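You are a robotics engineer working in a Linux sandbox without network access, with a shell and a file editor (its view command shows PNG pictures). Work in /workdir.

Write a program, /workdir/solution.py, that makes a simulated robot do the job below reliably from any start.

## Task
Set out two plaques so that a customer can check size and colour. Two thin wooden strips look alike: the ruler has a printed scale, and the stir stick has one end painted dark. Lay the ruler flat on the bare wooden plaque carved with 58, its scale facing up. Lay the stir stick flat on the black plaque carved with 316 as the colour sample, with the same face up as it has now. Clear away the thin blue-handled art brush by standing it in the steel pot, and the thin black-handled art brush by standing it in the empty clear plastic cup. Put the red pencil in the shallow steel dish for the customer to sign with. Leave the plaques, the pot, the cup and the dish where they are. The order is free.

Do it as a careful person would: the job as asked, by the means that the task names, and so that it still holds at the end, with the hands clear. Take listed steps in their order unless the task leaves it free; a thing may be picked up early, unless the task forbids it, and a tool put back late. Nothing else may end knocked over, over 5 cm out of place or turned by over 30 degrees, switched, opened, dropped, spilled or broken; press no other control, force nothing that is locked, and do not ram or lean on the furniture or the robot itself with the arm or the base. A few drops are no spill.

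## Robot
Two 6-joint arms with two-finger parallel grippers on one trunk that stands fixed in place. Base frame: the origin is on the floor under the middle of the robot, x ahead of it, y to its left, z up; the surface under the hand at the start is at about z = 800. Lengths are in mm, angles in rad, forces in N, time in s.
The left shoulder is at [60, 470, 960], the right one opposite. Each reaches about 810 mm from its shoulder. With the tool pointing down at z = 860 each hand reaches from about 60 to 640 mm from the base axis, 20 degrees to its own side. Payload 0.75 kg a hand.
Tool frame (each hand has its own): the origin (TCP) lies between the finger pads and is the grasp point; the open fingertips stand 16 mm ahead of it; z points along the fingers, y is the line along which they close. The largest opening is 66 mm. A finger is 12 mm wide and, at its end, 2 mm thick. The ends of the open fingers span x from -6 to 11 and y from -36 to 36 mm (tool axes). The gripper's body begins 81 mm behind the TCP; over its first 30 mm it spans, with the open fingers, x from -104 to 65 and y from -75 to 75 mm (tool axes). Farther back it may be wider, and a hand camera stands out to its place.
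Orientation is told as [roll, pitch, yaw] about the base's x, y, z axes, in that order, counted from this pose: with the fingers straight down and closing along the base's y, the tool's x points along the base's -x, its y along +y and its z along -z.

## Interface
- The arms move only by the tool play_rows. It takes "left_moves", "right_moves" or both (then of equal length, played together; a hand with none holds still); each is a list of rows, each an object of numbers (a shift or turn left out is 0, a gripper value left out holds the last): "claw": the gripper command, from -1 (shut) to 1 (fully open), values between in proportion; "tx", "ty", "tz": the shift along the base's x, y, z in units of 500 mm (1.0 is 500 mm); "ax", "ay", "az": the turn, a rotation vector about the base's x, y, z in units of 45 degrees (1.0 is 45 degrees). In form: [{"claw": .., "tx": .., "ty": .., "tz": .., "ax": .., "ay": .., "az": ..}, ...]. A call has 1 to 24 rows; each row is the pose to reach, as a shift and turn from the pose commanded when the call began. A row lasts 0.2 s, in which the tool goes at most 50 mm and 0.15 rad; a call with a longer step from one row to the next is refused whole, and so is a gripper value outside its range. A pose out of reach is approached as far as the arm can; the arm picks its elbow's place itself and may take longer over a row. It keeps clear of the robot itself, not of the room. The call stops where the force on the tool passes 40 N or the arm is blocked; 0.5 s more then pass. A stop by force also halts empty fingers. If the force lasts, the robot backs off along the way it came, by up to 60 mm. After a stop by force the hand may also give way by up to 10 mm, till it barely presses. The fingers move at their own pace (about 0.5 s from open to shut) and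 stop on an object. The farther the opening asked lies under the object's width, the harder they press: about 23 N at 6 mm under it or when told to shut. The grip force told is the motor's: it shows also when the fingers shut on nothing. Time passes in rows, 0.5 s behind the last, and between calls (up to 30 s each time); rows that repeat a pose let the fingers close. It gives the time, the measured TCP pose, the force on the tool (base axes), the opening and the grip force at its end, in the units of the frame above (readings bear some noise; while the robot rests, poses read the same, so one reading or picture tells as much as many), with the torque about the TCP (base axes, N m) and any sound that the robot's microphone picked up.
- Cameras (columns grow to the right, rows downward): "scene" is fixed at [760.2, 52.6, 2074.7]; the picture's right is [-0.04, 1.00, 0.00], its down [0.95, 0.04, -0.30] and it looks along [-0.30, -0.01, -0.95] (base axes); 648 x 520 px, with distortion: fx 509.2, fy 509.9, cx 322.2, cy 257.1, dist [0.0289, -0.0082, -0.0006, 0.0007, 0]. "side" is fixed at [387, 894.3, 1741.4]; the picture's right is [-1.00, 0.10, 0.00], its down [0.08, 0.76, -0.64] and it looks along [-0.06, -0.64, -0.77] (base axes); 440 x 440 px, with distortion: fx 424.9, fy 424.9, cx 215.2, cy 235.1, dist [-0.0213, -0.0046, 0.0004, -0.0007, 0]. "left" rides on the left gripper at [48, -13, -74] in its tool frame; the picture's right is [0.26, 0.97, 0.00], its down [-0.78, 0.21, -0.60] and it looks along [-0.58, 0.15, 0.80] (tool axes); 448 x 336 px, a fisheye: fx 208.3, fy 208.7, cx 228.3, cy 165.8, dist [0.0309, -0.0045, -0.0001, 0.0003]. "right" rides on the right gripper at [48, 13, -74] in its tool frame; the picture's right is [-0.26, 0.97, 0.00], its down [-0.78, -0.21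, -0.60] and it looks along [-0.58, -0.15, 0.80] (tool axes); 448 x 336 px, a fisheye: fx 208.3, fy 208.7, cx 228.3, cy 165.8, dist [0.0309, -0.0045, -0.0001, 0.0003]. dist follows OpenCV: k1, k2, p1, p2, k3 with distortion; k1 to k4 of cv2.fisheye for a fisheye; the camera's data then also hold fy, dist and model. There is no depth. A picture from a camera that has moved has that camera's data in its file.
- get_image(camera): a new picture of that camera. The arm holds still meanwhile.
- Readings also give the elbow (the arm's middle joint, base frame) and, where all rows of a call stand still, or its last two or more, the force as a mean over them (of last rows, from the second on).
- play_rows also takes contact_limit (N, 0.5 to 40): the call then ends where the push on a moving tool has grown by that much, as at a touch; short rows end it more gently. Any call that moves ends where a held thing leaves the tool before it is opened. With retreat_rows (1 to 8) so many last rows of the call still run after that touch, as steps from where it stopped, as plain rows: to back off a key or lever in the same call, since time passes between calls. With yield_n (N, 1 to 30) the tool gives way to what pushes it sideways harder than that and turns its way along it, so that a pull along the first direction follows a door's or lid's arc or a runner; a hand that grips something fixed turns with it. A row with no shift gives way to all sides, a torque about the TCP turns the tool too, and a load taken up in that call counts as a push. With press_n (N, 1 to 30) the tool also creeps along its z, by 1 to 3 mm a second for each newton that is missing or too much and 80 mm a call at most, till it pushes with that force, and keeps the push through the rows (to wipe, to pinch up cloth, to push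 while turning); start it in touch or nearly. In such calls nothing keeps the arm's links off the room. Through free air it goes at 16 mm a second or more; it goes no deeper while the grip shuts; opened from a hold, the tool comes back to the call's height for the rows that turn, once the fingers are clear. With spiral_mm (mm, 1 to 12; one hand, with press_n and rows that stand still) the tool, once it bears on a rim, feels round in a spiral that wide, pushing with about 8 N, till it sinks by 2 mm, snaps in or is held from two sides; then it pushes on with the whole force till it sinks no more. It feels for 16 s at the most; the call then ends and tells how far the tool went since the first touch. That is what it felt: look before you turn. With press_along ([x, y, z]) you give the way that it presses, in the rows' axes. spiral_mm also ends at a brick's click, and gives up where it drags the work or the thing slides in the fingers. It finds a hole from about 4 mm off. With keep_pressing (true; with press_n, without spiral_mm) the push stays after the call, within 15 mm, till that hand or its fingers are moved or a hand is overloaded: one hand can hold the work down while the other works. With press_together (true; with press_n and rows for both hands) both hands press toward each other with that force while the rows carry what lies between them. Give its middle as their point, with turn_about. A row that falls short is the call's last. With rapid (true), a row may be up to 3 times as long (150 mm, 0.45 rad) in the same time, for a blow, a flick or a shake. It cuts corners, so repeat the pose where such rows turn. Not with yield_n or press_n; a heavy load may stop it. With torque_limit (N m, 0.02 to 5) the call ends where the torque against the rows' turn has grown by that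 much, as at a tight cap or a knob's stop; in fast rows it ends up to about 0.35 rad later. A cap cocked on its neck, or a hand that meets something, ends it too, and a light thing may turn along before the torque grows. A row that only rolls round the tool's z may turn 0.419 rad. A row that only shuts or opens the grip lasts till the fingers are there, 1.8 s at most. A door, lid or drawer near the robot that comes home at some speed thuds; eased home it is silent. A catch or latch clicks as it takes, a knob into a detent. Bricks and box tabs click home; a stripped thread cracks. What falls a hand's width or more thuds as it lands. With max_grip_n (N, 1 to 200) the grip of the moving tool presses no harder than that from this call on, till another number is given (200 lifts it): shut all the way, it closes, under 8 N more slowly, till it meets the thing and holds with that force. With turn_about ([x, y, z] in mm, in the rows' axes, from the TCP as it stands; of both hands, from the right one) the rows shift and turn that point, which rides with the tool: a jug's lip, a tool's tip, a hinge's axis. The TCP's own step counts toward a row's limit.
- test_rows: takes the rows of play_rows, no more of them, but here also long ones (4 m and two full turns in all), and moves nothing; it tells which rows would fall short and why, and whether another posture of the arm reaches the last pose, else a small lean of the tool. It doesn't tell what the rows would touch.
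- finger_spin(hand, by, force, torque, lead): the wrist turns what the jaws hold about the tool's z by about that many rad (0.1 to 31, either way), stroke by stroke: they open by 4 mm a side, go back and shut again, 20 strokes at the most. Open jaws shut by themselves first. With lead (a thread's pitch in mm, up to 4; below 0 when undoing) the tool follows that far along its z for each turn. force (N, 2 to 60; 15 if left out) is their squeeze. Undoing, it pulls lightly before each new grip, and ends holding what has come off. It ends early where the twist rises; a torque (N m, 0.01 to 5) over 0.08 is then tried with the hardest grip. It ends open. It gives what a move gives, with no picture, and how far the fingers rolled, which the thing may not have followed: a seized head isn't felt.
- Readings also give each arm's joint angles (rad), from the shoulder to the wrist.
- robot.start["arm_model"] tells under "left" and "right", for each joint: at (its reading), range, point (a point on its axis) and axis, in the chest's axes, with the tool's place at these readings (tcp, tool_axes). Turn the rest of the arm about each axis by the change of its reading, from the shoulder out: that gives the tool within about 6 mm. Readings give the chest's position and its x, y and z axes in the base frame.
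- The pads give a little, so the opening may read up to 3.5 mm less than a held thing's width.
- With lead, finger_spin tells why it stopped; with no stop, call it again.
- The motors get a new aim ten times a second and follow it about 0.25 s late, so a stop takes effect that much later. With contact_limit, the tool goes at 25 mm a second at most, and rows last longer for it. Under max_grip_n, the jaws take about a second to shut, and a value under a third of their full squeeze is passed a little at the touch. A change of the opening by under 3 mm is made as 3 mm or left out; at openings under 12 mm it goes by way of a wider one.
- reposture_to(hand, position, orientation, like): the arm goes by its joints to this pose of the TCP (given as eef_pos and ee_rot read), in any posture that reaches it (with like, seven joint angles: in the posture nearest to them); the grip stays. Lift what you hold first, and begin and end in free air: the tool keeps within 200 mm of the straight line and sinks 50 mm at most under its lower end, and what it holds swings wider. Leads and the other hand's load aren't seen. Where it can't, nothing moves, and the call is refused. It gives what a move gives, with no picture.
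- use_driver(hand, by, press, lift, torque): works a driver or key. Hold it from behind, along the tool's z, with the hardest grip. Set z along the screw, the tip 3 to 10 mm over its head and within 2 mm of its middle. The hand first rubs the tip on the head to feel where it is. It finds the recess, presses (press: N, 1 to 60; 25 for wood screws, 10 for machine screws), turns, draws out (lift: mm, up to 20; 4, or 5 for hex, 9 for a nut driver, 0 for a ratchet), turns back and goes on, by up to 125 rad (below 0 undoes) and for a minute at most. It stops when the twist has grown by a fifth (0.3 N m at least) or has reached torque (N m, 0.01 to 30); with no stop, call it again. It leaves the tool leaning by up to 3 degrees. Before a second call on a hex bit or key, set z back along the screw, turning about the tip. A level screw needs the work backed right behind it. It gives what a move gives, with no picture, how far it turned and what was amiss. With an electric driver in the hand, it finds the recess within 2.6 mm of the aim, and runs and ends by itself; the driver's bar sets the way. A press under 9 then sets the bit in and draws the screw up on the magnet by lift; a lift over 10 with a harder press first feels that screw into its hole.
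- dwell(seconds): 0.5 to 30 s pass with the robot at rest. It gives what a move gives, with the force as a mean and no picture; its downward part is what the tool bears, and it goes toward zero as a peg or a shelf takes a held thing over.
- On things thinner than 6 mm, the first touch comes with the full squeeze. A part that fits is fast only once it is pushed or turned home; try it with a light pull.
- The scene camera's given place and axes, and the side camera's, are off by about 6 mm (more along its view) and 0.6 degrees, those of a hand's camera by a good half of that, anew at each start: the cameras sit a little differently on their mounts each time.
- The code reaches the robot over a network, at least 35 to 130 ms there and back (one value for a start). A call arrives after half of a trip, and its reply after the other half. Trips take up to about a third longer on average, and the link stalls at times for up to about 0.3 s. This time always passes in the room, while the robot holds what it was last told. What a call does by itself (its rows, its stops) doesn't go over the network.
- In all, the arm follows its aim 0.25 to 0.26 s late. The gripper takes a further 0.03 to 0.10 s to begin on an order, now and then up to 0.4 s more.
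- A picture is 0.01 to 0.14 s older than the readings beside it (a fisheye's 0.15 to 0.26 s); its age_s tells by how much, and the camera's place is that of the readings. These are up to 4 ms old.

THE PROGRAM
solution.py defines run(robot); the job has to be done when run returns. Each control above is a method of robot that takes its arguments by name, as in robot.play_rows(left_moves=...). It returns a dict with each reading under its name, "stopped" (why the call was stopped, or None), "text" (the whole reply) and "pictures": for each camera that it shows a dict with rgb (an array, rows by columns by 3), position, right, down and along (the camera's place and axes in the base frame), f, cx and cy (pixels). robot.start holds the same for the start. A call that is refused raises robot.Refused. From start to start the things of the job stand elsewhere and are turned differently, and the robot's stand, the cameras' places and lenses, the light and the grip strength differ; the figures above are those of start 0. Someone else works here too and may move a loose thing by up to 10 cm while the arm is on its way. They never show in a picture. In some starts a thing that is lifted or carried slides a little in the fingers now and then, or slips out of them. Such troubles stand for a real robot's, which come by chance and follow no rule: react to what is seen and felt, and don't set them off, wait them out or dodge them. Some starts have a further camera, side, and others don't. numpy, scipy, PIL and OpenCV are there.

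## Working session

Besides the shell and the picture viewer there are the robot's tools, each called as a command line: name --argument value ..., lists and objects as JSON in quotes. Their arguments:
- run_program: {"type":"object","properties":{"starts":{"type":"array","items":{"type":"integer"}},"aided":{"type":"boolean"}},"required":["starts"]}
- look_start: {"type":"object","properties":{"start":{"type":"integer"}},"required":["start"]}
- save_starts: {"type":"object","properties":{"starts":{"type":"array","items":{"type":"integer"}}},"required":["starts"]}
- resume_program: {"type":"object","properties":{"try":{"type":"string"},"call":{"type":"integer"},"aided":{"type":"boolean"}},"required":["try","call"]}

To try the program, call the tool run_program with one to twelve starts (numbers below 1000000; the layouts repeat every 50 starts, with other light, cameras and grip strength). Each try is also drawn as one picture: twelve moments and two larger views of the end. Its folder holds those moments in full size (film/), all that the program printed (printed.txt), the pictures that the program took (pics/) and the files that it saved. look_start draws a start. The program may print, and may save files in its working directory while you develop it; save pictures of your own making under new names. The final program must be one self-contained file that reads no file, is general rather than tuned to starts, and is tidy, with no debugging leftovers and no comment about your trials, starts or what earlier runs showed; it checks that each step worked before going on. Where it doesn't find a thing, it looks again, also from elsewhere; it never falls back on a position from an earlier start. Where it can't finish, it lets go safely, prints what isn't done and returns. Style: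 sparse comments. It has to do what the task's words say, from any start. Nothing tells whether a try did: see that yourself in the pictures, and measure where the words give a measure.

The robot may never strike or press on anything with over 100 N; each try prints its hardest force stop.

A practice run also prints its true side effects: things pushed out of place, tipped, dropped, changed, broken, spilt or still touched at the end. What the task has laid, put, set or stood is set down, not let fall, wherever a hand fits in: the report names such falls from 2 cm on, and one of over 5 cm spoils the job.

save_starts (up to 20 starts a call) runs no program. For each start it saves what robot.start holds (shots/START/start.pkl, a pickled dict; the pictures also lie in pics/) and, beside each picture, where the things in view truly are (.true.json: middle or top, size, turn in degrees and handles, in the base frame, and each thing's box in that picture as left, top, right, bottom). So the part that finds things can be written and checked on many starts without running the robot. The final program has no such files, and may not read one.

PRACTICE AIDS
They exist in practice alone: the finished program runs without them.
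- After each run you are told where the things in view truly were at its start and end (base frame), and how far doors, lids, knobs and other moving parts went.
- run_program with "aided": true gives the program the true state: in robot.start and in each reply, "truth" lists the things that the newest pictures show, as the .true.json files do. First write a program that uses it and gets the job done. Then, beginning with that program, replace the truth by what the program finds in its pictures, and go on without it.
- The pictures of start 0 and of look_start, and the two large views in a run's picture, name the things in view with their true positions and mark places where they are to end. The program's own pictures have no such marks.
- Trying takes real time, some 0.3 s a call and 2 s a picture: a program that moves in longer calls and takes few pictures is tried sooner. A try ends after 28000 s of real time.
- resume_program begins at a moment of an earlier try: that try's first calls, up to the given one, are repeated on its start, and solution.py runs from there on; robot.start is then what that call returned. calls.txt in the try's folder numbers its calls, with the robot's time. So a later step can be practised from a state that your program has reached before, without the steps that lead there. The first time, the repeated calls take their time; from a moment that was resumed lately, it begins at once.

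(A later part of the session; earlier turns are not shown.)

run_program --starts '[200,201,202,203,204,205,206,207,208,209,210,211]' --aided false

```text
start 200: the program ran to its end; ended at 251 s after 165 calls; force stops 0; side effects: none; picture: runs/035_start200/film.png
truly, at the start (base frame, mm): ruler middle [437.0, -365.0, 801.0], turned -98.0 degrees; bare plaque middle [672.0, -346.0, 809.0], turned -94.0 degrees; stir stick middle [470.0, 190.0, 802.0], turned -90.0 degrees; black plaque middle [610.0, 160.0, 809.0], turned -90.0 degrees; art brush middle [410.0, 179.0, 805.0], turned 110.0 degrees; brush pot middle [466.0, -4.0, 852.0], turned 87.0 degrees; art brush middle [333.0, -352.0, 805.0], turned -101.0 degrees; mixing cup middle [348.0, -134.0, 843.0], turned -67.0 degrees; pencil middle [320.0, 133.0, 804.0], turned 72.0 degrees; steel parts dish middle [372.0, 522.0, 820.0], turned 50.0 degrees
truly, at the end (base frame, mm): ruler middle [661.0, -343.0, 821.0], turned -93.0 degrees; bare plaque middle [672.0, -346.0, 809.0], turned -94.0 degrees; stir stick middle [609.0, 170.0, 821.0], turned -90.0 degrees; black plaque middle [617.0, 159.0, 809.0], turned -90.0 degrees; art brush middle [492.0, -13.0, 899.0], turned -17.0 degrees; brush pot middle [467.0, -5.0, 852.0], turned 86.0 degrees; art brush middle [365.0, -171.0, 890.0], turned -63.0 degrees; mixing cup middle [348.0, -133.0, 843.0], turned -67.0 degrees; pencil middle [353.0, 555.0, 834.0], turned 120.0 degrees; steel parts dish middle [372.0, 522.0, 820.0], turned 50.0 degrees
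truly, parts that move: right table drawer slides from 0 (shut) to 320 (open) mm: 0 at the start, 0 to 0 on the way, 0 at the end; middle table drawer slides from 0 (shut) to 320 (open) mm: 0 at the start, 0 to 0 on the way, 0 at the end
Trying again: the ruler slipped out of the fingers.
Trying again: the stir stick slipped out of the fingers.

start 201: the program ran to its end; ended at 198 s after 136 calls; force stops 0; side effects: none; picture: runs/035_start201/film.png
truly, at the start (base frame, mm): ruler middle [392.0, -379.0, 801.0], turned -91.0 degrees; bare plaque middle [625.0, -351.0, 809.0], turned 80.0 degrees; stir stick middle [436.0, 154.0, 802.0], turned -92.0 degrees; black plaque middle [560.0, 160.0, 809.0], turned -90.0 degrees; art brush middle [274.0, 302.0, 805.0], turned 100.0 degrees; brush pot middle [437.0, -78.0, 852.0], turned 82.0 degrees; art brush middle [285.0, -327.0, 805.0], turned -113.0 degrees; mixing cup middle [309.0, -94.0, 843.0], turned 126.0 degrees; pencil middle [306.0, 145.0, 804.0], turned 0.0 degrees; steel parts dish middle [430.0, 591.0, 820.0], turned 45.0 degrees
truly, at the end (base frame, mm): ruler middle [616.0, -352.0, 821.0], turned -100.0 degrees; bare plaque middle [625.0, -351.0, 809.0], turned 80.0 degrees; stir stick middle [550.0, 157.0, 821.0], turned -90.0 degrees; black plaque middle [560.0, 160.0, 809.0], turned -90.0 degrees; art brush middle [436.0, -104.0, 899.0], turned -90.0 degrees; brush pot middle [437.0, -78.0, 852.0], turned 82.0 degrees; art brush middle [327.0, -131.0, 890.0], turned -59.0 degrees; mixing cup middle [309.0, -94.0, 843.0], turned 126.0 degrees; pencil middle [418.0, 553.0, 833.0], turned 75.0 degrees; steel parts dish middle [430.0, 591.0, 820.0], turned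 45.0 degrees

start 202: the program ran to its end; ended at 232 s after 146 calls; force stops 0; side effects: none; picture: runs/035_start202/film.png
truly, at the start (base frame, mm): ruler middle [470.0, -370.0, 801.0], turned -90.0 degrees; bare plaque middle [604.0, -397.0, 809.0], turned 95.0 degrees; stir stick middle [470.0, 140.0, 802.0], turned -90.0 degrees; black plaque middle [610.0, 111.0, 809.0], turned -90.0 degrees; art brush middle [386.0, 316.0, 805.0], turned 80.0 degrees; brush pot middle [500.0, -110.0, 852.0], turned -90.0 degrees; art brush middle [383.0, -545.0, 805.0], turned 105.0 degrees; mixing cup middle [347.0, -189.0, 843.0], turned -9.0 degrees; pencil middle [395.0, -30.0, 804.0], turned -58.0 degrees; steel parts dish middle [439.0, 521.0, 820.0], turned -95.0 degrees; right table drawer middle [511.0, -255.0, 701.0], slid to 0.0 (shut 0.0, open 320.0)
truly, at the end (base frame, mm): ruler middle [604.0, -392.0, 821.0], turned -85.0 degrees; bare plaque middle [604.0, -397.0, 809.0], turned 95.0 degrees; stir stick middle [600.0, 137.0, 821.0], turned -90.0 degrees; black plaque middle [610.0, 111.0, 809.0], turned -90.0 degrees; art brush middle [526.0, -116.0, 899.0], turned -13.0 degrees; brush pot middle [500.0, -110.0, 852.0], turned -90.0 degrees; art brush middle [307.0, -180.0, 890.0], turned 167.0 degrees; mixing cup middle [347.0, -189.0, 843.0], turned -9.0 degrees; pencil middle [402.0, 523.0, 833.0], turned 1.0 degrees; steel parts dish middle [439.0, 521.0, 820.0], turned -95.0 degrees
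truly, parts that move: right table drawer slides from 0 (shut) to 320 (open) mm: 0 at the start, 0 to 0 on the way, 0 at the end; middle table drawer slides from 0 (shut) to 320 (open) mm: 0 at the start, 0 to 0 on the way, 0 at the end

start 203: the program ran to its end; ended at 266 s after 155 calls; force stops 0; side effects: none; picture: runs/035_start203/film.png
truly, at the start (base frame, mm): ruler middle [420.0, -320.0, 801.0], turned -90.0 degrees; bare plaque middle [523.0, -400.0, 809.0], turned -89.0 degrees; stir stick middle [420.0, 190.0, 802.0], turned -90.0 degrees; black plaque middle [560.0, 160.0, 809.0], turned -90.0 degrees; art brush middle [298.0, 327.0, 805.0], turned -50.0 degrees; brush pot middle [450.0, -60.0, 852.0], turned -90.0 degrees; art brush middle [271.0, -353.0, 805.0], turned -72.0 degrees; mixing cup middle [333.0, -169.0, 843.0], turned 104.0 degrees; pencil middle [315.0, -16.0, 804.0], turned 20.0 degrees; steel parts dish middle [355.0, 544.0, 820.0], turned 76.0 degrees
truly, at the end (base frame, mm): ruler middle [524.0, -385.0, 821.0], turned -89.0 degrees; bare plaque middle [523.0, -400.0, 809.0], turned -89.0 degrees; stir stick middle [552.0, 164.0, 821.0], turned -90.0 degrees; black plaque middle [560.0, 160.0, 809.0], turned -90.0 degrees; art brush middle [472.0, -74.0, 899.0], turned -32.0 degrees; brush pot middle [450.0, -60.0, 852.0], turned -90.0 degrees; art brush middle [343.0, -208.0, 890.0], turned -76.0 degrees; mixing cup middle [333.0, -168.0, 843.0], turned 103.0 degrees; pencil middle [326.0, 514.0, 834.0], turned 45.0 degrees; steel parts dish middle [355.0, 544.0, 820.0], turned 76.0 degrees
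Trying again: the ruler slipped out of the fingers.

start 204: the program ran to its end; ended at 228 s after 158 calls; force stops 0; side effects: none; picture: runs/035_start204/film.png
truly, at the start (base frame, mm): ruler middle [420.0, -370.0, 801.0], turned -90.0 degrees; bare plaque middle [590.0, -432.0, 809.0], turned 101.0 degrees; stir stick middle [444.0, 107.0, 802.0], turned -93.0 degrees; black plaque middle [560.0, 111.0, 809.0], turned -90.0 degrees; art brush middle [279.0, 216.0, 805.0], turned -63.0 degrees; brush pot middle [440.0, -145.0, 852.0], turned -1.0 degrees; art brush middle [298.0, -467.0, 805.0], turned 125.0 degrees; mixing cup middle [286.0, -192.0, 843.0], turned 141.0 degrees; pencil middle [373.0, -1.0, 804.0], turned 63.0 degrees; steel parts dish middle [451.0, 517.0, 820.0], turned -133.0 degrees
truly, at the end (base frame, mm): ruler middle [591.0, -437.0, 821.0], turned -79.0 degrees; bare plaque middle [590.0, -432.0, 809.0], turned 101.0 degrees; stir stick middle [552.0, 117.0, 821.0], turned -90.0 degrees; black plaque middle [560.0, 111.0, 809.0], turned -90.0 degrees; art brush middle [464.0, -157.0, 899.0], turned -28.0 degrees; brush pot middle [440.0, -145.0, 852.0], turned -1.0 degrees; art brush middle [251.0, -171.0, 890.0], turned 148.0 degrees; mixing cup middle [286.0, -192.0, 843.0], turned 141.0 degrees; pencil middle [433.0, 542.0, 832.0], turned 121.0 degrees; steel parts dish middle [451.0, 517.0, 820.0], turned -133.0 degrees
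Trying again: the blue brush is not where it was.

start 205: the program ran to its end; ended at 233 s after 152 calls; force stops 0; side effects: none; picture: runs/035_start205/film.png
truly, at the start (base frame, mm): ruler middle [420.0, -420.0, 801.0], turned -90.0 degrees; bare plaque middle [616.0, -455.0, 809.0], turned 83.0 degrees; stir stick middle [420.0, 90.0, 802.0], turned -90.0 degrees; black plaque middle [565.0, 38.0, 809.0], turned -86.0 degrees; art brush middle [287.0, 184.0, 805.0], turned -61.0 degrees; brush pot middle [421.0, -122.0, 852.0], turned -62.0 degrees; art brush middle [312.0, -415.0, 805.0], turned 106.0 degrees; mixing cup middle [290.0, -194.0, 843.0], turned 124.0 degrees; pencil middle [309.0, 6.0, 804.0], turned -32.0 degrees; steel parts dish middle [413.0, 456.0, 820.0], turned -53.0 degrees
truly, at the end (base frame, mm): ruler middle [616.0, -462.0, 821.0], turned -96.0 degrees; bare plaque middle [616.0, -455.0, 809.0], turned 83.0 degrees; stir stick middle [554.0, 56.0, 821.0], turned -87.0 degrees; black plaque middle [565.0, 38.0, 809.0], turned -86.0 degrees; art brush middle [442.0, -138.0, 899.0], turned -36.0 degrees; brush pot middle [421.0, -122.0, 852.0], turned -62.0 degrees; art brush middle [250.0, -185.0, 891.0], turned 165.0 degrees; mixing cup middle [290.0, -194.0, 843.0], turned 125.0 degrees; pencil middle [377.0, 438.0, 834.0], turned 29.0 degrees; steel parts dish middle [413.0, 456.0, 820.0], turned -53.0 degrees
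Trying again: the pencil is not where it was.

start 206: the program ran to its end; ended at 229 s after 140 calls; force stops 0; side effects: none; picture: runs/035_start206/film.png
truly, at the start (base frame, mm): ruler middle [471.0, -521.0, 801.0], turned -98.0 degrees; bare plaque middle [622.0, -430.0, 809.0], turned 85.0 degrees; stir stick middle [470.0, 90.0, 802.0], turned -90.0 degrees; black plaque middle [610.0, 61.0, 809.0], turned -90.0 degrees; art brush middle [436.0, 83.0, 805.0], turned -87.0 degrees; brush pot middle [500.0, -160.0, 852.0], turned -90.0 degrees; art brush middle [335.0, -545.0, 805.0], turned -60.0 degrees; mixing cup middle [386.0, -258.0, 843.0], turned 64.0 degrees; pencil middle [361.0, -105.0, 804.0], turned 144.0 degrees; steel parts dish middle [525.0, 375.0, 820.0], turned 97.0 degrees; right table drawer middle [511.0, -305.0, 701.0], slid to 0.0 (shut 0.0, open 320.0)
truly, at the end (base frame, mm): ruler middle [624.0, -430.0, 821.0], turned -95.0 degrees; bare plaque middle [622.0, -430.0, 809.0], turned 85.0 degrees; stir stick middle [600.0, 78.0, 821.0], turned -90.0 degrees; black plaque middle [610.0, 61.0, 809.0], turned -90.0 degrees; art brush middle [526.0, -160.0, 899.0], turned 1.0 degrees; brush pot middle [500.0, -160.0, 852.0], turned -90.0 degrees; art brush middle [385.0, -299.0, 890.0], turned -90.0 degrees; mixing cup middle [386.0, -257.0, 843.0], turned 64.0 degrees; pencil middle [484.0, 362.0, 835.0], turned -164.0 degrees; steel parts dish middle [525.0, 375.0, 820.0], turned 97.0 degrees
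truly, parts that move: right table drawer slides from 0 (shut) to 320 (open) mm: 0 at the start, 0 to 0 on the way, 0 at the end; middle table drawer slides from 0 (shut) to 320 (open) mm: 0 at the start, 0 to 0 on the way, 0 at the end
Trying again: the black brush is not where it was.

start 207: the program ran to its end; ended at 219 s after 149 calls; force stops 0; side effects: none; picture: runs/035_start207/film.png
truly, at the start (base frame, mm): ruler middle [420.0, -420.0, 801.0], turned -90.0 degrees; bare plaque middle [567.0, -428.0, 809.0], turned -78.0 degrees; stir stick middle [420.0, 90.0, 802.0], turned -90.0 degrees; black plaque middle [560.0, 60.0, 809.0], turned -90.0 degrees; art brush middle [339.0, 248.0, 805.0], turned -84.0 degrees; brush pot middle [426.0, -121.0, 852.0], turned 168.0 degrees; art brush middle [362.0, -460.0, 805.0], turned 93.0 degrees; mixing cup middle [335.0, -254.0, 843.0], turned -65.0 degrees; pencil middle [321.0, 13.0, 804.0], turned 99.0 degrees; steel parts dish middle [466.0, 416.0, 820.0], turned -85.0 degrees
truly, at the end (base frame, mm): ruler middle [567.0, -423.0, 821.0], turned -77.0 degrees; bare plaque middle [567.0, -428.0, 809.0], turned -78.0 degrees; stir stick middle [552.0, 79.0, 821.0], turned -90.0 degrees; black plaque middle [560.0, 60.0, 809.0], turned -90.0 degrees; art brush middle [448.0, -137.0, 899.0], turned -30.0 degrees; brush pot middle [426.0, -121.0, 852.0], turned 168.0 degrees; art brush middle [296.0, -244.0, 890.0], turned 166.0 degrees; mixing cup middle [336.0, -254.0, 843.0], turned -65.0 degrees; pencil middle [432.0, 434.0, 834.0], turned 149.0 degrees; steel parts dish middle [466.0, 416.0, 820.0], turned -85.0 degrees

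start 208: the program ran to its end; ended at 217 s after 145 calls; force stops 0; side effects: none; picture: runs/035_start208/film.png
truly, at the start (base frame, mm): ruler middle [433.0, -404.0, 801.0], turned -90.0 degrees; bare plaque middle [558.0, -408.0, 809.0], turned 87.0 degrees; stir stick middle [406.0, 99.0, 802.0], turned -100.0 degrees; black plaque middle [560.0, 61.0, 809.0], turned -90.0 degrees; art brush middle [325.0, 268.0, 805.0], turned -100.0 degrees; brush pot middle [430.0, -123.0, 852.0], turned -167.0 degrees; art brush middle [306.0, -498.0, 805.0], turned 50.0 degrees; mixing cup middle [330.0, -265.0, 843.0], turned 115.0 degrees; pencil middle [261.0, -60.0, 804.0], turned 79.0 degrees; steel parts dish middle [467.0, 493.0, 820.0], turned 120.0 degrees
truly, at the end (base frame, mm): ruler middle [559.0, -408.0, 822.0], turned -92.0 degrees; bare plaque middle [558.0, -408.0, 809.0], turned 87.0 degrees; stir stick middle [552.0, 70.0, 821.0], turned -90.0 degrees; black plaque middle [560.0, 61.0, 809.0], turned -90.0 degrees; art brush middle [452.0, -138.0, 899.0], turned -31.0 degrees; brush pot middle [430.0, -123.0, 852.0], turned -167.0 degrees; art brush middle [290.0, -274.0, 890.0], turned -168.0 degrees; mixing cup middle [330.0, -265.0, 843.0], turned 115.0 degrees; pencil middle [440.0, 508.0, 832.0], turned 150.0 degrees; steel parts dish middle [467.0, 493.0, 820.0], turned 120.0 degrees

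start 209: the program ran to its end; ended at 211 s after 131 calls; force stops 1, the hardest at 40 N; side effects: none; picture: runs/035_start209/film.png
truly, at the start (base frame, mm): ruler middle [517.0, -290.0, 801.0], turned -105.0 degrees; bare plaque middle [711.0, -324.0, 809.0], turned -86.0 degrees; stir stick middle [470.0, 190.0, 802.0], turned -90.0 degrees; black plaque middle [610.0, 160.0, 809.0], turned -90.0 degrees; art brush middle [386.0, 299.0, 805.0], turned 116.0 degrees; brush pot middle [478.0, -22.0, 852.0], turned -164.0 degrees; art brush middle [348.0, -350.0, 805.0], turned 123.0 degrees; mixing cup middle [383.0, -170.0, 843.0], turned -57.0 degrees; pencil middle [323.0, 96.0, 804.0], turned 75.0 degrees; steel parts dish middle [383.0, 523.0, 820.0], turned 106.0 degrees
truly, at the end (base frame, mm): ruler middle [683.0, -330.0, 821.0], turned -86.0 degrees; bare plaque middle [711.0, -324.0, 809.0], turned -86.0 degrees; stir stick middle [599.0, 177.0, 821.0], turned 90.0 degrees; black plaque middle [610.0, 160.0, 809.0], turned -90.0 degrees; art brush middle [503.0, -30.0, 899.0], turned -14.0 degrees; brush pot middle [478.0, -22.0, 852.0], turned -164.0 degrees; art brush middle [343.0, -160.0, 891.0], turned 166.0 degrees; mixing cup middle [383.0, -170.0, 843.0], turned -57.0 degrees; pencil middle [363.0, 554.0, 833.0], turned 119.0 degrees; steel parts dish middle [383.0, 523.0, 820.0], turned 106.0 degrees
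truly, parts that move: right table drawer slides from 0 (shut) to 320 (open) mm: 0 at the start, 0 to 0 on the way, 0 at the end; middle table drawer slides from 0 (shut) to 320 (open) mm: 0 at the start, 0 to 0 on the way, 0 at the end

start 210: the program ran to its end; ended at 191 s after 124 calls; force stops 0; side effects: none; picture: runs/035_start210/film.png
truly, at the start (base frame, mm): ruler middle [420.0, -320.0, 801.0], turned -90.0 degrees; bare plaque middle [539.0, -408.0, 809.0], turned 88.0 degrees; stir stick middle [420.0, 190.0, 802.0], turned -90.0 degrees; black plaque middle [560.0, 160.0, 809.0], turned -90.0 degrees; art brush middle [338.0, 251.0, 805.0], turned -86.0 degrees; brush pot middle [434.0, -42.0, 852.0], turned 13.0 degrees; art brush middle [373.0, -335.0, 805.0], turned -81.0 degrees; mixing cup middle [282.0, -110.0, 843.0], turned 163.0 degrees; pencil middle [276.0, 138.0, 804.0], turned -92.0 degrees; steel parts dish middle [374.0, 500.0, 820.0], turned 135.0 degrees
truly, at the end (base frame, mm): ruler middle [539.0, -416.0, 821.0], turned -92.0 degrees; bare plaque middle [539.0, -408.0, 809.0], turned 88.0 degrees; stir stick middle [552.0, 159.0, 821.0], turned -90.0 degrees; black plaque middle [560.0, 160.0, 809.0], turned -90.0 degrees; art brush middle [434.0, -69.0, 899.0], turned -88.0 degrees; brush pot middle [434.0, -42.0, 852.0], turned 13.0 degrees; art brush middle [300.0, -147.0, 890.0], turned -62.0 degrees; mixing cup middle [282.0, -110.0, 843.0], turned 163.0 degrees; pencil middle [349.0, 527.0, 833.0], turned -46.0 degrees; steel parts dish middle [374.0, 500.0, 820.0], turned 135.0 degrees

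start 211: the program ran to its end; ended at 203 s after 132 calls; force stops 0; side effects: none; picture: runs/035_start211/film.png
truly, at the start (base frame, mm): ruler middle [470.0, -370.0, 801.0], turned -90.0 degrees; bare plaque middle [660.0, -429.0, 809.0], turned -98.0 degrees; stir stick middle [470.0, 140.0, 802.0], turned -90.0 degrees; black plaque middle [606.0, 69.0, 809.0], turned -91.0 degrees; art brush middle [375.0, 283.0, 805.0], turned -97.0 degrees; brush pot middle [463.0, -75.0, 852.0], turned -21.0 degrees; art brush middle [345.0, -440.0, 805.0], turned -52.0 degrees; mixing cup middle [364.0, -232.0, 843.0], turned 97.0 degrees; pencil middle [393.0, 68.0, 804.0], turned 89.0 degrees; steel parts dish middle [408.0, 506.0, 820.0], turned -102.0 degrees
truly, at the end (base frame, mm): ruler middle [649.0, -425.0, 821.0], turned -97.0 degrees; bare plaque middle [660.0, -429.0, 809.0], turned -98.0 degrees; stir stick middle [596.0, 96.0, 821.0], turned -90.0 degrees; black plaque middle [606.0, 70.0, 809.0], turned -90.0 degrees; art brush middle [488.0, -85.0, 899.0], turned -28.0 degrees; brush pot middle [463.0, -75.0, 852.0], turned -21.0 degrees; art brush middle [365.0, -273.0, 890.0], turned -89.0 degrees; mixing cup middle [364.0, -231.0, 843.0], turned 97.0 degrees; pencil middle [375.0, 519.0, 833.0], turned 151.0 degrees; steel parts dish middle [408.0, 506.0, 820.0], turned -102.0 degrees
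truly, parts that move: right table drawer slides from 0 (shut) to 320 (open) mm: 0 at the start, 0 to 0 on the way, 0 at the end; middle table drawer slides from 0 (shut) to 320 (open) mm: 0 at the start, 0 to 0 on the way, 0 at the end
```

View /workdir/runs/035_start200/film.png

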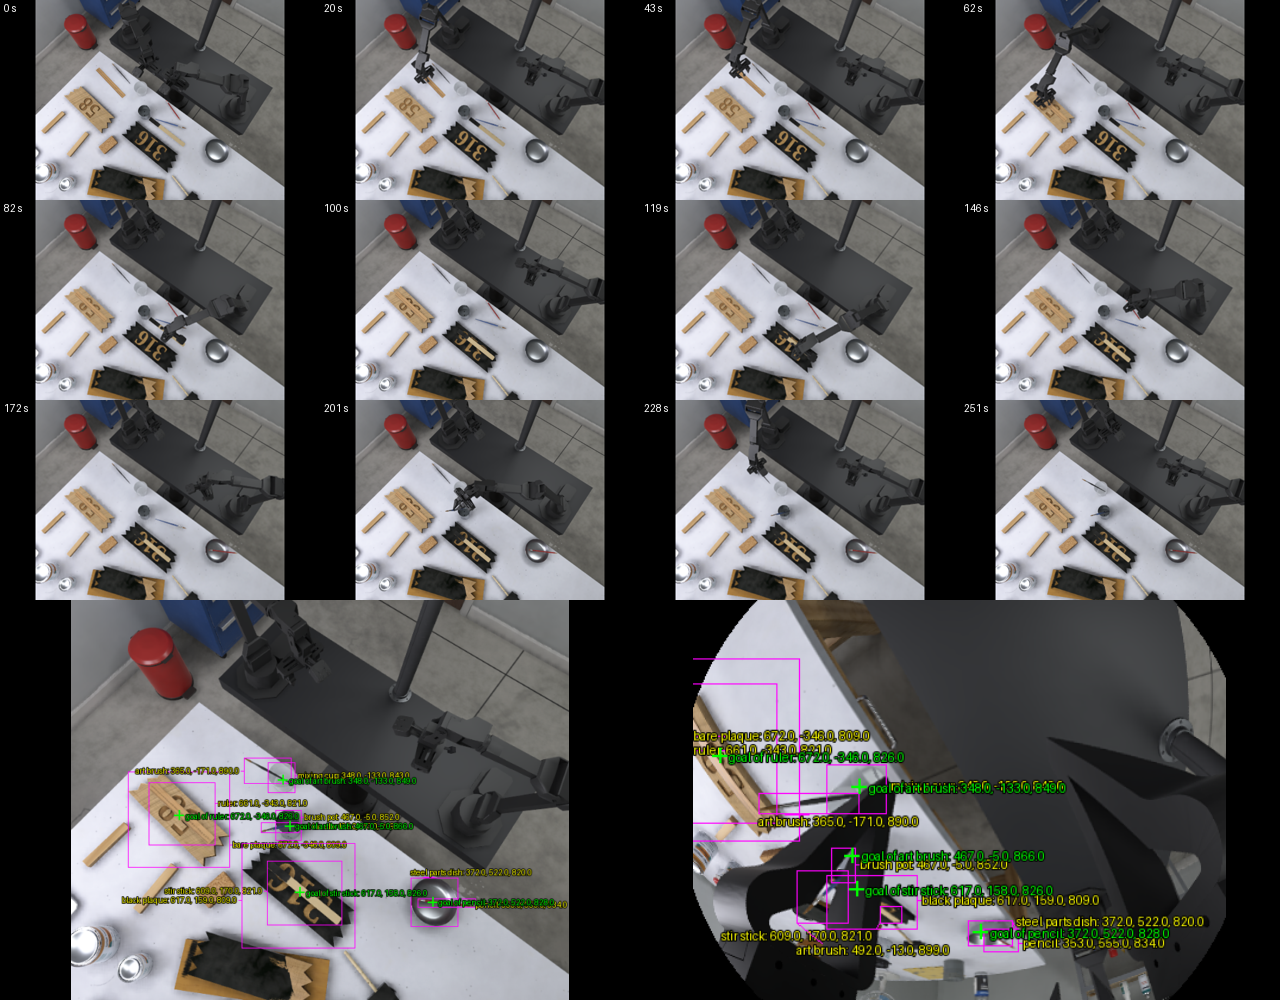

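```bash
cd /workdir/runs/035_start200; ls; ls pics | wc -l; cut -c1-170 calls.txt | sed -n 1,110p
```

```text
calls.txt
film
film.png
pics
printed.txt
solution.py
104
1 3.1 s play_rows
2 6.1 s play_rows
3 6.1 s get_image
4 14.1 s play_rows
5 15.0 s play_rows
6 15.1 s get_image
7 16.7 s play_rows
8 16.8 s get_image
9 18.9 s play_rows
10 20.1 s play_rows
11 20.1 s get_image
12 21.4 s play_rows
13 22.8 s play_rows
14 24.2 s play_rows
15 26.1 s play_rows
16 26.2 s get_image
17 27.7 s play_rows
18 30.3 s play_rows
19 35.8 s play_rows
20 36.7 s play_rows
21 36.8 s get_image
22 42.5 s play_rows
23 43.3 s play_rows
24 43.4 s get_image
25 45.5 s play_rows
26 46.6 s play_rows
27 46.7 s get_image
28 48.0 s play_rows
29 49.4 s play_rows
30 50.8 s play_rows
31 52.7 s play_rows
32 52.8 s get_image
33 55.8 s play_rows
34 55.9 s get_image
35 56.1 s get_image
36 57.4 s play_rows
37 58.4 s play_rows
38 59.4 s play_rows
39 60.3 s play_rows
40 61.7 s play_rows
41 63.9 s play_rows
42 69.3 s play_rows
43 70.1 s play_rows
44 70.2 s get_image
45 76.4 s play_rows
46 77.2 s play_rows
47 77.2 s get_image
48 78.9 s play_rows
49 78.9 s get_image
50 81.0 s play_rows
51 82.2 s play_rows
52 82.2 s get_image
53 83.5 s play_rows
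54 84.9 s play_rows
55 86.3 s play_rows
56 88.4 s play_rows
57 88.5 s get_image
58 90.9 s play_rows
59 93.9 s play_rows
60 99.3 s play_rows
61 100.1 s play_rows
62 100.1 s get_image
63 106.5 s play_rows
64 107.3 s play_rows
65 107.3 s get_image
66 109.5 s play_rows
67 110.7 s play_rows
68 111.6 s play_rows
69 111.8 s get_image
70 113.1 s play_rows
71 114.2 s play_rows
72 115.2 s play_rows
73 116.2 s play_rows
74 116.2 s get_image
75 117.8 s play_rows
76 119.1 s play_rows
77 120.5 s play_rows
78 122.7 s play_rows
79 122.7 s get_image
80 124.4 s play_rows
81 124.5 s get_image
82 124.7 s get_image
83 126.2 s play_rows
84 127.1 s play_rows
85 128.5 s play_rows
86 130.7 s play_rows
87 136.2 s play_rows
88 137.0 s play_rows
89 137.1 s get_image
90 143.4 s play_rows
91 143.5 s get_image
92 145.6 s play_rows
93 146.8 s play_rows
94 146.8 s get_image
95 148.1 s play_rows
96 149.4 s play_rows
97 150.8 s play_rows
98 152.8 s play_rows
99 152.8 s get_image
100 157.4 s play_rows
101 157.5 s get_image
102 157.8 s get_image
103 158.8 s play_rows
104 159.8 s play_rows
105 161.0 s play_rows
106 161.1 s get_image
107 161.3 s get_image
108 162.4 s play_rows
109 163.4 s play_rows
110 164.7 s play_rows
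```

run_program --starts '[212,213,214,215,217,218,219,220,221,222,223,224]' --aided false

```text
start 212: the program ran to its end; ended at 182 s after 128 calls; force stops 0; side effects: none; picture: runs/036_start212/film.png
truly, at the start (base frame, mm): ruler middle [449.0, -343.0, 801.0], turned 87.0 degrees; bare plaque middle [574.0, -330.0, 809.0], turned 93.0 degrees; stir stick middle [420.0, 140.0, 802.0], turned -90.0 degrees; black plaque middle [560.0, 111.0, 809.0], turned -90.0 degrees; art brush middle [335.0, 320.0, 805.0], turned 95.0 degrees; brush pot middle [429.0, -99.0, 852.0], turned -1.0 degrees; art brush middle [319.0, -436.0, 805.0], turned -63.0 degrees; mixing cup middle [308.0, -167.0, 843.0], turned 161.0 degrees; pencil middle [283.0, 84.0, 804.0], turned -52.0 degrees; steel parts dish middle [476.0, 474.0, 820.0], turned -111.0 degrees
truly, at the end (base frame, mm): ruler middle [574.0, -335.0, 821.0], turned 93.0 degrees; bare plaque middle [574.0, -330.0, 809.0], turned 93.0 degrees; stir stick middle [560.0, 129.0, 821.0], turned -90.0 degrees; black plaque middle [560.0, 111.0, 809.0], turned -90.0 degrees; art brush middle [453.0, -110.0, 899.0], turned -26.0 degrees; brush pot middle [429.0, -99.0, 852.0], turned -1.0 degrees; art brush middle [303.0, -208.0, 890.0], turned -96.0 degrees; mixing cup middle [308.0, -167.0, 843.0], turned 161.0 degrees; pencil middle [441.0, 474.0, 833.0], turned 0.0 degrees; steel parts dish middle [476.0, 474.0, 820.0], turned -111.0 degrees

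start 213: the program ran to its end; ended at 232 s after 166 calls; force stops 0; side effects: none; picture: runs/036_start213/film.png
truly, at the start (base frame, mm): ruler middle [420.0, -420.0, 801.0], turned -90.0 degrees; bare plaque middle [624.0, -457.0, 809.0], turned -96.0 degrees; stir stick middle [420.0, 90.0, 802.0], turned -90.0 degrees; black plaque middle [560.0, 61.0, 809.0], turned -90.0 degrees; art brush middle [356.0, 114.0, 805.0], turned 100.0 degrees; brush pot middle [471.0, -209.0, 852.0], turned -116.0 degrees; art brush middle [304.0, -413.0, 805.0], turned -67.0 degrees; mixing cup middle [315.0, -234.0, 843.0], turned 99.0 degrees; pencil middle [273.0, -71.0, 804.0], turned 83.0 degrees; steel parts dish middle [480.0, 412.0, 820.0], turned 175.0 degrees
truly, at the end (base frame, mm): ruler middle [623.0, -458.0, 821.0], turned -96.0 degrees; bare plaque middle [624.0, -457.0, 809.0], turned -96.0 degrees; stir stick middle [554.0, 76.0, 821.0], turned -90.0 degrees; black plaque middle [560.0, 61.0, 809.0], turned -90.0 degrees; art brush middle [482.0, -233.0, 899.0], turned -64.0 degrees; brush pot middle [471.0, -209.0, 852.0], turned -116.0 degrees; art brush middle [316.0, -274.0, 891.0], turned -89.0 degrees; mixing cup middle [315.0, -233.0, 843.0], turned 99.0 degrees; pencil middle [451.0, 442.0, 835.0], turned 135.0 degrees; steel parts dish middle [480.0, 412.0, 820.0], turned 175.0 degrees

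start 214: the program ran to its end; ended at 225 s after 139 calls; force stops 0; side effects: none; picture: runs/036_start214/film.png
truly, at the start (base frame, mm): ruler middle [420.0, -320.0, 801.0], turned -90.0 degrees; bare plaque middle [554.0, -323.0, 809.0], turned 100.0 degrees; stir stick middle [379.0, 218.0, 802.0], turned 93.0 degrees; black plaque middle [554.0, 132.0, 809.0], turned -91.0 degrees; art brush middle [340.0, 280.0, 805.0], turned -90.0 degrees; brush pot middle [378.0, -18.0, 852.0], turned 176.0 degrees; art brush middle [339.0, -382.0, 805.0], turned 112.0 degrees; mixing cup middle [307.0, -158.0, 843.0], turned -59.0 degrees; pencil middle [302.0, 170.0, 804.0], turned -78.0 degrees; steel parts dish middle [468.0, 468.0, 820.0], turned 172.0 degrees
truly, at the end (base frame, mm): ruler middle [552.0, -321.0, 821.0], turned -80.0 degrees; bare plaque middle [554.0, -323.0, 809.0], turned 100.0 degrees; stir stick middle [556.0, 142.0, 821.0], turned -92.0 degrees; black plaque middle [554.0, 133.0, 809.0], turned -91.0 degrees; art brush middle [370.0, -43.0, 899.0], turned -107.0 degrees; brush pot middle [378.0, -18.0, 852.0], turned 176.0 degrees; art brush middle [296.0, -119.0, 891.0], turned 105.0 degrees; mixing cup middle [307.0, -159.0, 843.0], turned -59.0 degrees; pencil middle [443.0, 486.0, 831.0], turned -33.0 degrees; steel parts dish middle [468.0, 468.0, 820.0], turned 172.0 degrees
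Trying again: the black brush is not where it was.

start 215: the program ran to its end; ended at 266 s after 169 calls; force stops 0; side effects: none; picture: runs/036_start215/film.png
truly, at the start (base frame, mm): ruler middle [445.0, -435.0, 801.0], turned -83.0 degrees; bare plaque middle [560.0, -400.0, 809.0], turned -90.0 degrees; stir stick middle [420.0, 90.0, 802.0], turned -90.0 degrees; black plaque middle [560.0, 60.0, 809.0], turned -90.0 degrees; art brush middle [319.0, 258.0, 805.0], turned 0.0 degrees; brush pot middle [422.0, -127.0, 852.0], turned 79.0 degrees; art brush middle [320.0, -408.0, 805.0], turned 64.0 degrees; mixing cup middle [289.0, -210.0, 843.0], turned 36.0 degrees; pencil middle [334.0, 23.0, 804.0], turned -69.0 degrees; steel parts dish middle [472.0, 500.0, 820.0], turned 111.0 degrees
truly, at the end (base frame, mm): ruler middle [562.0, -394.0, 821.0], turned -89.0 degrees; bare plaque middle [563.0, -400.0, 809.0], turned -90.0 degrees; stir stick middle [551.0, 90.0, 821.0], turned -90.0 degrees; black plaque middle [560.0, 61.0, 809.0], turned -90.0 degrees; art brush middle [447.0, -138.0, 899.0], turned -29.0 degrees; brush pot middle [422.0, -127.0, 852.0], turned 79.0 degrees; art brush middle [250.0, -199.0, 890.0], turned 165.0 degrees; mixing cup middle [289.0, -210.0, 843.0], turned 36.0 degrees; pencil middle [436.0, 512.0, 833.0], turned -16.0 degrees; steel parts dish middle [472.0, 500.0, 820.0], turned 111.0 degrees
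Trying again: the ruler slipped out of the fingers.
Trying again: the pencil is not where it was.

start 217: the program ran to its end; ended at 195 s after 125 calls; force stops 0; side effects: none; picture: runs/036_start217/film.png
truly, at the start (base frame, mm): ruler middle [445.0, -355.0, 801.0], turned -92.0 degrees; bare plaque middle [645.0, -325.0, 809.0], turned -97.0 degrees; stir stick middle [438.0, 200.0, 802.0], turned -93.0 degrees; black plaque middle [560.0, 160.0, 809.0], turned -90.0 degrees; art brush middle [326.0, 322.0, 805.0], turned 94.0 degrees; brush pot middle [434.0, -49.0, 852.0], turned 82.0 degrees; art brush middle [376.0, -480.0, 805.0], turned 89.0 degrees; mixing cup middle [277.0, -150.0, 843.0], turned -6.0 degrees; pencil middle [350.0, 90.0, 804.0], turned 62.0 degrees; steel parts dish middle [476.0, 554.0, 820.0], turned 175.0 degrees
truly, at the end (base frame, mm): ruler middle [633.0, -327.0, 821.0], turned -97.0 degrees; bare plaque middle [645.0, -325.0, 809.0], turned -97.0 degrees; stir stick middle [550.0, 167.0, 821.0], turned -90.0 degrees; black plaque middle [560.0, 160.0, 809.0], turned -90.0 degrees; art brush middle [459.0, -58.0, 899.0], turned -18.0 degrees; brush pot middle [434.0, -49.0, 852.0], turned 82.0 degrees; art brush middle [236.0, -148.0, 890.0], turned 179.0 degrees; mixing cup middle [277.0, -150.0, 843.0], turned -6.0 degrees; pencil middle [471.0, 574.0, 834.0], turned 105.0 degrees; steel parts dish middle [477.0, 551.0, 820.0], turned 175.0 degrees

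start 218: the program ran to its end; ended at 246 s after 162 calls; force stops 0; side effects: none; picture: runs/036_start218/film.png
truly, at the start (base frame, mm): ruler middle [424.0, -439.0, 801.0], turned -90.0 degrees; bare plaque middle [624.0, -440.0, 809.0], turned -91.0 degrees; stir stick middle [446.0, 54.0, 802.0], turned 84.0 degrees; black plaque middle [560.0, 111.0, 809.0], turned -90.0 degrees; art brush middle [305.0, 203.0, 805.0], turned 51.0 degrees; brush pot middle [446.0, -183.0, 852.0], turned -15.0 degrees; art brush middle [400.0, -477.0, 805.0], turned -90.0 degrees; mixing cup middle [326.0, -225.0, 843.0], turned 13.0 degrees; pencil middle [284.0, -16.0, 804.0], turned 81.0 degrees; steel parts dish middle [408.0, 485.0, 820.0], turned 29.0 degrees
truly, at the end (base frame, mm): ruler middle [616.0, -437.0, 821.0], turned -90.0 degrees; bare plaque middle [624.0, -440.0, 809.0], turned -91.0 degrees; stir stick middle [563.0, 113.0, 821.0], turned 89.0 degrees; black plaque middle [564.0, 109.0, 809.0], turned -91.0 degrees; art brush middle [456.0, -208.0, 899.0], turned -64.0 degrees; brush pot middle [446.0, -183.0, 852.0], turned -15.0 degrees; art brush middle [326.0, -266.0, 890.0], turned -89.0 degrees; mixing cup middle [326.0, -224.0, 843.0], turned 13.0 degrees; pencil middle [374.0, 501.0, 833.0], turned 150.0 degrees; steel parts dish middle [408.0, 485.0, 820.0], turned 29.0 degrees
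Trying again: the stir stick slipped out of the fingers.

start 219: the program ran to its end; ended at 246 s after 157 calls; force stops 1, the hardest at 40 N; side effects: none; picture: runs/036_start219/film.png
truly, at the start (base frame, mm): ruler middle [462.0, -414.0, 801.0], turned -100.0 degrees; bare plaque middle [610.0, -350.0, 809.0], turned -90.0 degrees; stir stick middle [484.0, 102.0, 802.0], turned -94.0 degrees; black plaque middle [610.0, 111.0, 809.0], turned -90.0 degrees; art brush middle [353.0, 304.0, 805.0], turned -98.0 degrees; brush pot middle [500.0, -110.0, 852.0], turned -90.0 degrees; art brush middle [324.0, -446.0, 805.0], turned 80.0 degrees; mixing cup middle [347.0, -161.0, 843.0], turned 92.0 degrees; pencil middle [388.0, -26.0, 804.0], turned 52.0 degrees; steel parts dish middle [501.0, 477.0, 820.0], turned 63.0 degrees
truly, at the end (base frame, mm): ruler middle [610.0, -353.0, 821.0], turned -90.0 degrees; bare plaque middle [610.0, -350.0, 809.0], turned -90.0 degrees; stir stick middle [602.0, 129.0, 821.0], turned -90.0 degrees; black plaque middle [610.0, 111.0, 809.0], turned -90.0 degrees; art brush middle [526.0, -116.0, 899.0], turned -11.0 degrees; brush pot middle [500.0, -110.0, 852.0], turned -90.0 degrees; art brush middle [312.0, -139.0, 890.0], turned 148.0 degrees; mixing cup middle [347.0, -161.0, 843.0], turned 92.0 degrees; pencil middle [491.0, 512.0, 834.0], turned 105.0 degrees; steel parts dish middle [501.0, 477.0, 820.0], turned 63.0 degrees
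truly, parts that move: right table drawer slides from 0 (shut) to 320 (open) mm: 0 at the start, 0 to 0 on the way, 0 at the end; middle table drawer slides from 0 (shut) to 320 (open) mm: 0 at the start, 0 to 0 on the way, 0 at the end
Trying again: the black brush is not where it was.

start 220: the program ran to its end; ended at 319 s after 203 calls; force stops 0; side effects: none; picture: runs/036_start220/film.png
truly, at the start (base frame, mm): ruler middle [420.0, -370.0, 801.0], turned -90.0 degrees; bare plaque middle [562.0, -450.0, 809.0], turned -88.0 degrees; stir stick middle [452.0, 141.0, 802.0], turned -90.0 degrees; black plaque middle [560.0, 111.0, 809.0], turned -90.0 degrees; art brush middle [314.0, 241.0, 805.0], turned 94.0 degrees; brush pot middle [473.0, -166.0, 852.0], turned 83.0 degrees; art brush middle [300.0, -395.0, 805.0], turned 86.0 degrees; mixing cup middle [296.0, -185.0, 843.0], turned -108.0 degrees; pencil middle [386.0, -68.0, 804.0], turned -180.0 degrees; steel parts dish middle [482.0, 460.0, 820.0], turned -175.0 degrees
truly, at the end (base frame, mm): ruler middle [561.0, -440.0, 821.0], turned -88.0 degrees; bare plaque middle [562.0, -450.0, 809.0], turned -89.0 degrees; stir stick middle [552.0, 114.0, 821.0], turned 90.0 degrees; black plaque middle [560.0, 111.0, 809.0], turned -90.0 degrees; art brush middle [496.0, -180.0, 899.0], turned -29.0 degrees; brush pot middle [473.0, -166.0, 852.0], turned 83.0 degrees; art brush middle [257.0, -197.0, 890.0], turned -163.0 degrees; mixing cup middle [297.0, -185.0, 843.0], turned -108.0 degrees; pencil middle [450.0, 480.0, 833.0], turned -30.0 degrees; steel parts dish middle [482.0, 460.0, 820.0], turned -175.0 degrees
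Trying again: the stir stick slipped out of the fingers.

start 221: the program ran to its end; ended at 217 s after 143 calls; force stops 0; side effects: none; picture: runs/036_start221/film.png
truly, at the start (base frame, mm): ruler middle [411.0, -338.0, 801.0], turned -82.0 degrees; bare plaque middle [610.0, -460.0, 809.0], turned 88.0 degrees; stir stick middle [446.0, 112.0, 802.0], turned 90.0 degrees; black plaque middle [560.0, 111.0, 809.0], turned -90.0 degrees; art brush middle [306.0, 273.0, 805.0], turned 136.0 degrees; brush pot middle [403.0, -96.0, 852.0], turned 90.0 degrees; art brush middle [298.0, -519.0, 805.0], turned 118.0 degrees; mixing cup middle [294.0, -216.0, 843.0], turned 66.0 degrees; pencil middle [301.0, -17.0, 804.0], turned 76.0 degrees; steel parts dish middle [353.0, 476.0, 820.0], turned 86.0 degrees
truly, at the end (base frame, mm): ruler middle [612.0, -462.0, 821.0], turned -92.0 degrees; bare plaque middle [610.0, -460.0, 809.0], turned 88.0 degrees; stir stick middle [552.0, 138.0, 821.0], turned 90.0 degrees; black plaque middle [560.0, 111.0, 809.0], turned -90.0 degrees; art brush middle [426.0, -109.0, 899.0], turned -29.0 degrees; brush pot middle [403.0, -96.0, 852.0], turned 90.0 degrees; art brush middle [253.0, -215.0, 891.0], turned -179.0 degrees; mixing cup middle [294.0, -216.0, 843.0], turned 67.0 degrees; pencil middle [324.0, 503.0, 834.0], turned 135.0 degrees; steel parts dish middle [353.0, 476.0, 820.0], turned 86.0 degrees
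Trying again: the pencil is not where it was.

start 222: the program ran to its end; ended at 221 s after 145 calls; force stops 2, the hardest at 40 N; side effects: none; picture: runs/036_start222/film.png
truly, at the start (base frame, mm): ruler middle [413.0, -424.0, 801.0], turned 89.0 degrees; bare plaque middle [538.0, -381.0, 809.0], turned 97.0 degrees; stir stick middle [450.0, 123.0, 802.0], turned 89.0 degrees; black plaque middle [560.0, 110.0, 809.0], turned -90.0 degrees; art brush middle [262.0, 146.0, 805.0], turned 83.0 degrees; brush pot middle [424.0, -97.0, 852.0], turned 0.0 degrees; art brush middle [299.0, -504.0, 805.0], turned 132.0 degrees; mixing cup middle [309.0, -242.0, 843.0], turned 115.0 degrees; pencil middle [293.0, -79.0, 804.0], turned -139.0 degrees; steel parts dish middle [408.0, 463.0, 820.0], turned -177.0 degrees
truly, at the end (base frame, mm): ruler middle [538.0, -380.0, 821.0], turned 97.0 degrees; bare plaque middle [538.0, -381.0, 809.0], turned 97.0 degrees; stir stick middle [551.0, 133.0, 821.0], turned 90.0 degrees; black plaque middle [560.0, 110.0, 809.0], turned -90.0 degrees; art brush middle [448.0, -109.0, 899.0], turned -28.0 degrees; brush pot middle [424.0, -97.0, 852.0], turned 0.0 degrees; art brush middle [269.0, -241.0, 891.0], turned -179.0 degrees; mixing cup middle [310.0, -242.0, 843.0], turned 115.0 degrees; pencil middle [398.0, 500.0, 833.0], turned -75.0 degrees; steel parts dish middle [408.0, 463.0, 820.0], turned -177.0 degrees
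Trying again: the ruler slipped out of the fingers.

start 223: the program ran to its end; ended at 195 s after 132 calls; force stops 0; side effects: none; picture: runs/036_start223/film.png
truly, at the start (base frame, mm): ruler middle [420.0, -370.0, 801.0], turned -90.0 degrees; bare plaque middle [590.0, -377.0, 809.0], turned 93.0 degrees; stir stick middle [420.0, 140.0, 802.0], turned -90.0 degrees; black plaque middle [560.0, 110.0, 809.0], turned -90.0 degrees; art brush middle [273.0, 265.0, 805.0], turned -71.0 degrees; brush pot middle [410.0, -112.0, 852.0], turned 117.0 degrees; art brush middle [317.0, -422.0, 805.0], turned -52.0 degrees; mixing cup middle [275.0, -147.0, 843.0], turned 178.0 degrees; pencil middle [311.0, 19.0, 804.0], turned -1.0 degrees; steel parts dish middle [459.0, 461.0, 820.0], turned 1.0 degrees
truly, at the end (base frame, mm): ruler middle [590.0, -383.0, 821.0], turned -87.0 degrees; bare plaque middle [590.0, -377.0, 809.0], turned 93.0 degrees; stir stick middle [550.0, 130.0, 821.0], turned -90.0 degrees; black plaque middle [560.0, 110.0, 809.0], turned -90.0 degrees; art brush middle [411.0, -139.0, 899.0], turned -89.0 degrees; brush pot middle [410.0, -112.0, 852.0], turned 117.0 degrees; art brush middle [282.0, -187.0, 890.0], turned -78.0 degrees; mixing cup middle [275.0, -146.0, 843.0], turned 178.0 degrees; pencil middle [440.0, 432.0, 832.0], turned 58.0 degrees; steel parts dish middle [459.0, 461.0, 820.0], turned 1.0 degrees

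start 224: the program ran to its end; ended at 285 s after 177 calls; force stops 0; side effects: none; picture: runs/036_start224/film.png
truly, at the start (base frame, mm): ruler middle [472.0, -553.0, 801.0], turned 83.0 degrees; bare plaque middle [665.0, -428.0, 809.0], turned 81.0 degrees; stir stick middle [492.0, 59.0, 802.0], turned -82.0 degrees; black plaque middle [610.0, 61.0, 809.0], turned -90.0 degrees; art brush middle [344.0, 198.0, 805.0], turned 80.0 degrees; brush pot middle [494.0, -212.0, 852.0], turned 154.0 degrees; art brush middle [315.0, -454.0, 805.0], turned 93.0 degrees; mixing cup middle [357.0, -276.0, 843.0], turned -5.0 degrees; pencil middle [371.0, -106.0, 804.0], turned 95.0 degrees; steel parts dish middle [484.0, 435.0, 820.0], turned 93.0 degrees; right table drawer middle [511.0, -305.0, 701.0], slid to 0.0 (shut 0.0, open 320.0)
truly, at the end (base frame, mm): ruler middle [654.0, -428.0, 821.0], turned 80.0 degrees; bare plaque middle [665.0, -428.0, 809.0], turned 81.0 degrees; stir stick middle [591.0, 73.0, 821.0], turned -90.0 degrees; black plaque middle [610.0, 61.0, 809.0], turned -90.0 degrees; art brush middle [511.0, -232.0, 899.0], turned -48.0 degrees; brush pot middle [494.0, -212.0, 852.0], turned 154.0 degrees; art brush middle [317.0, -267.0, 891.0], turned 165.0 degrees; mixing cup middle [358.0, -276.0, 843.0], turned -5.0 degrees; pencil middle [452.0, 452.0, 834.0], turned 150.0 degrees; steel parts dish middle [484.0, 435.0, 820.0], turned 93.0 degrees
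truly, parts that move: right table drawer slides from 0 (shut) to 320 (open) mm: 0 at the start, 0 to 0 on the way, 0 at the end; middle table drawer slides from 0 (shut) to 320 (open) mm: 0 at the start, 0 to 0 on the way, 0 at the end
Trying again: the blue brush has shifted in the fingers.
```

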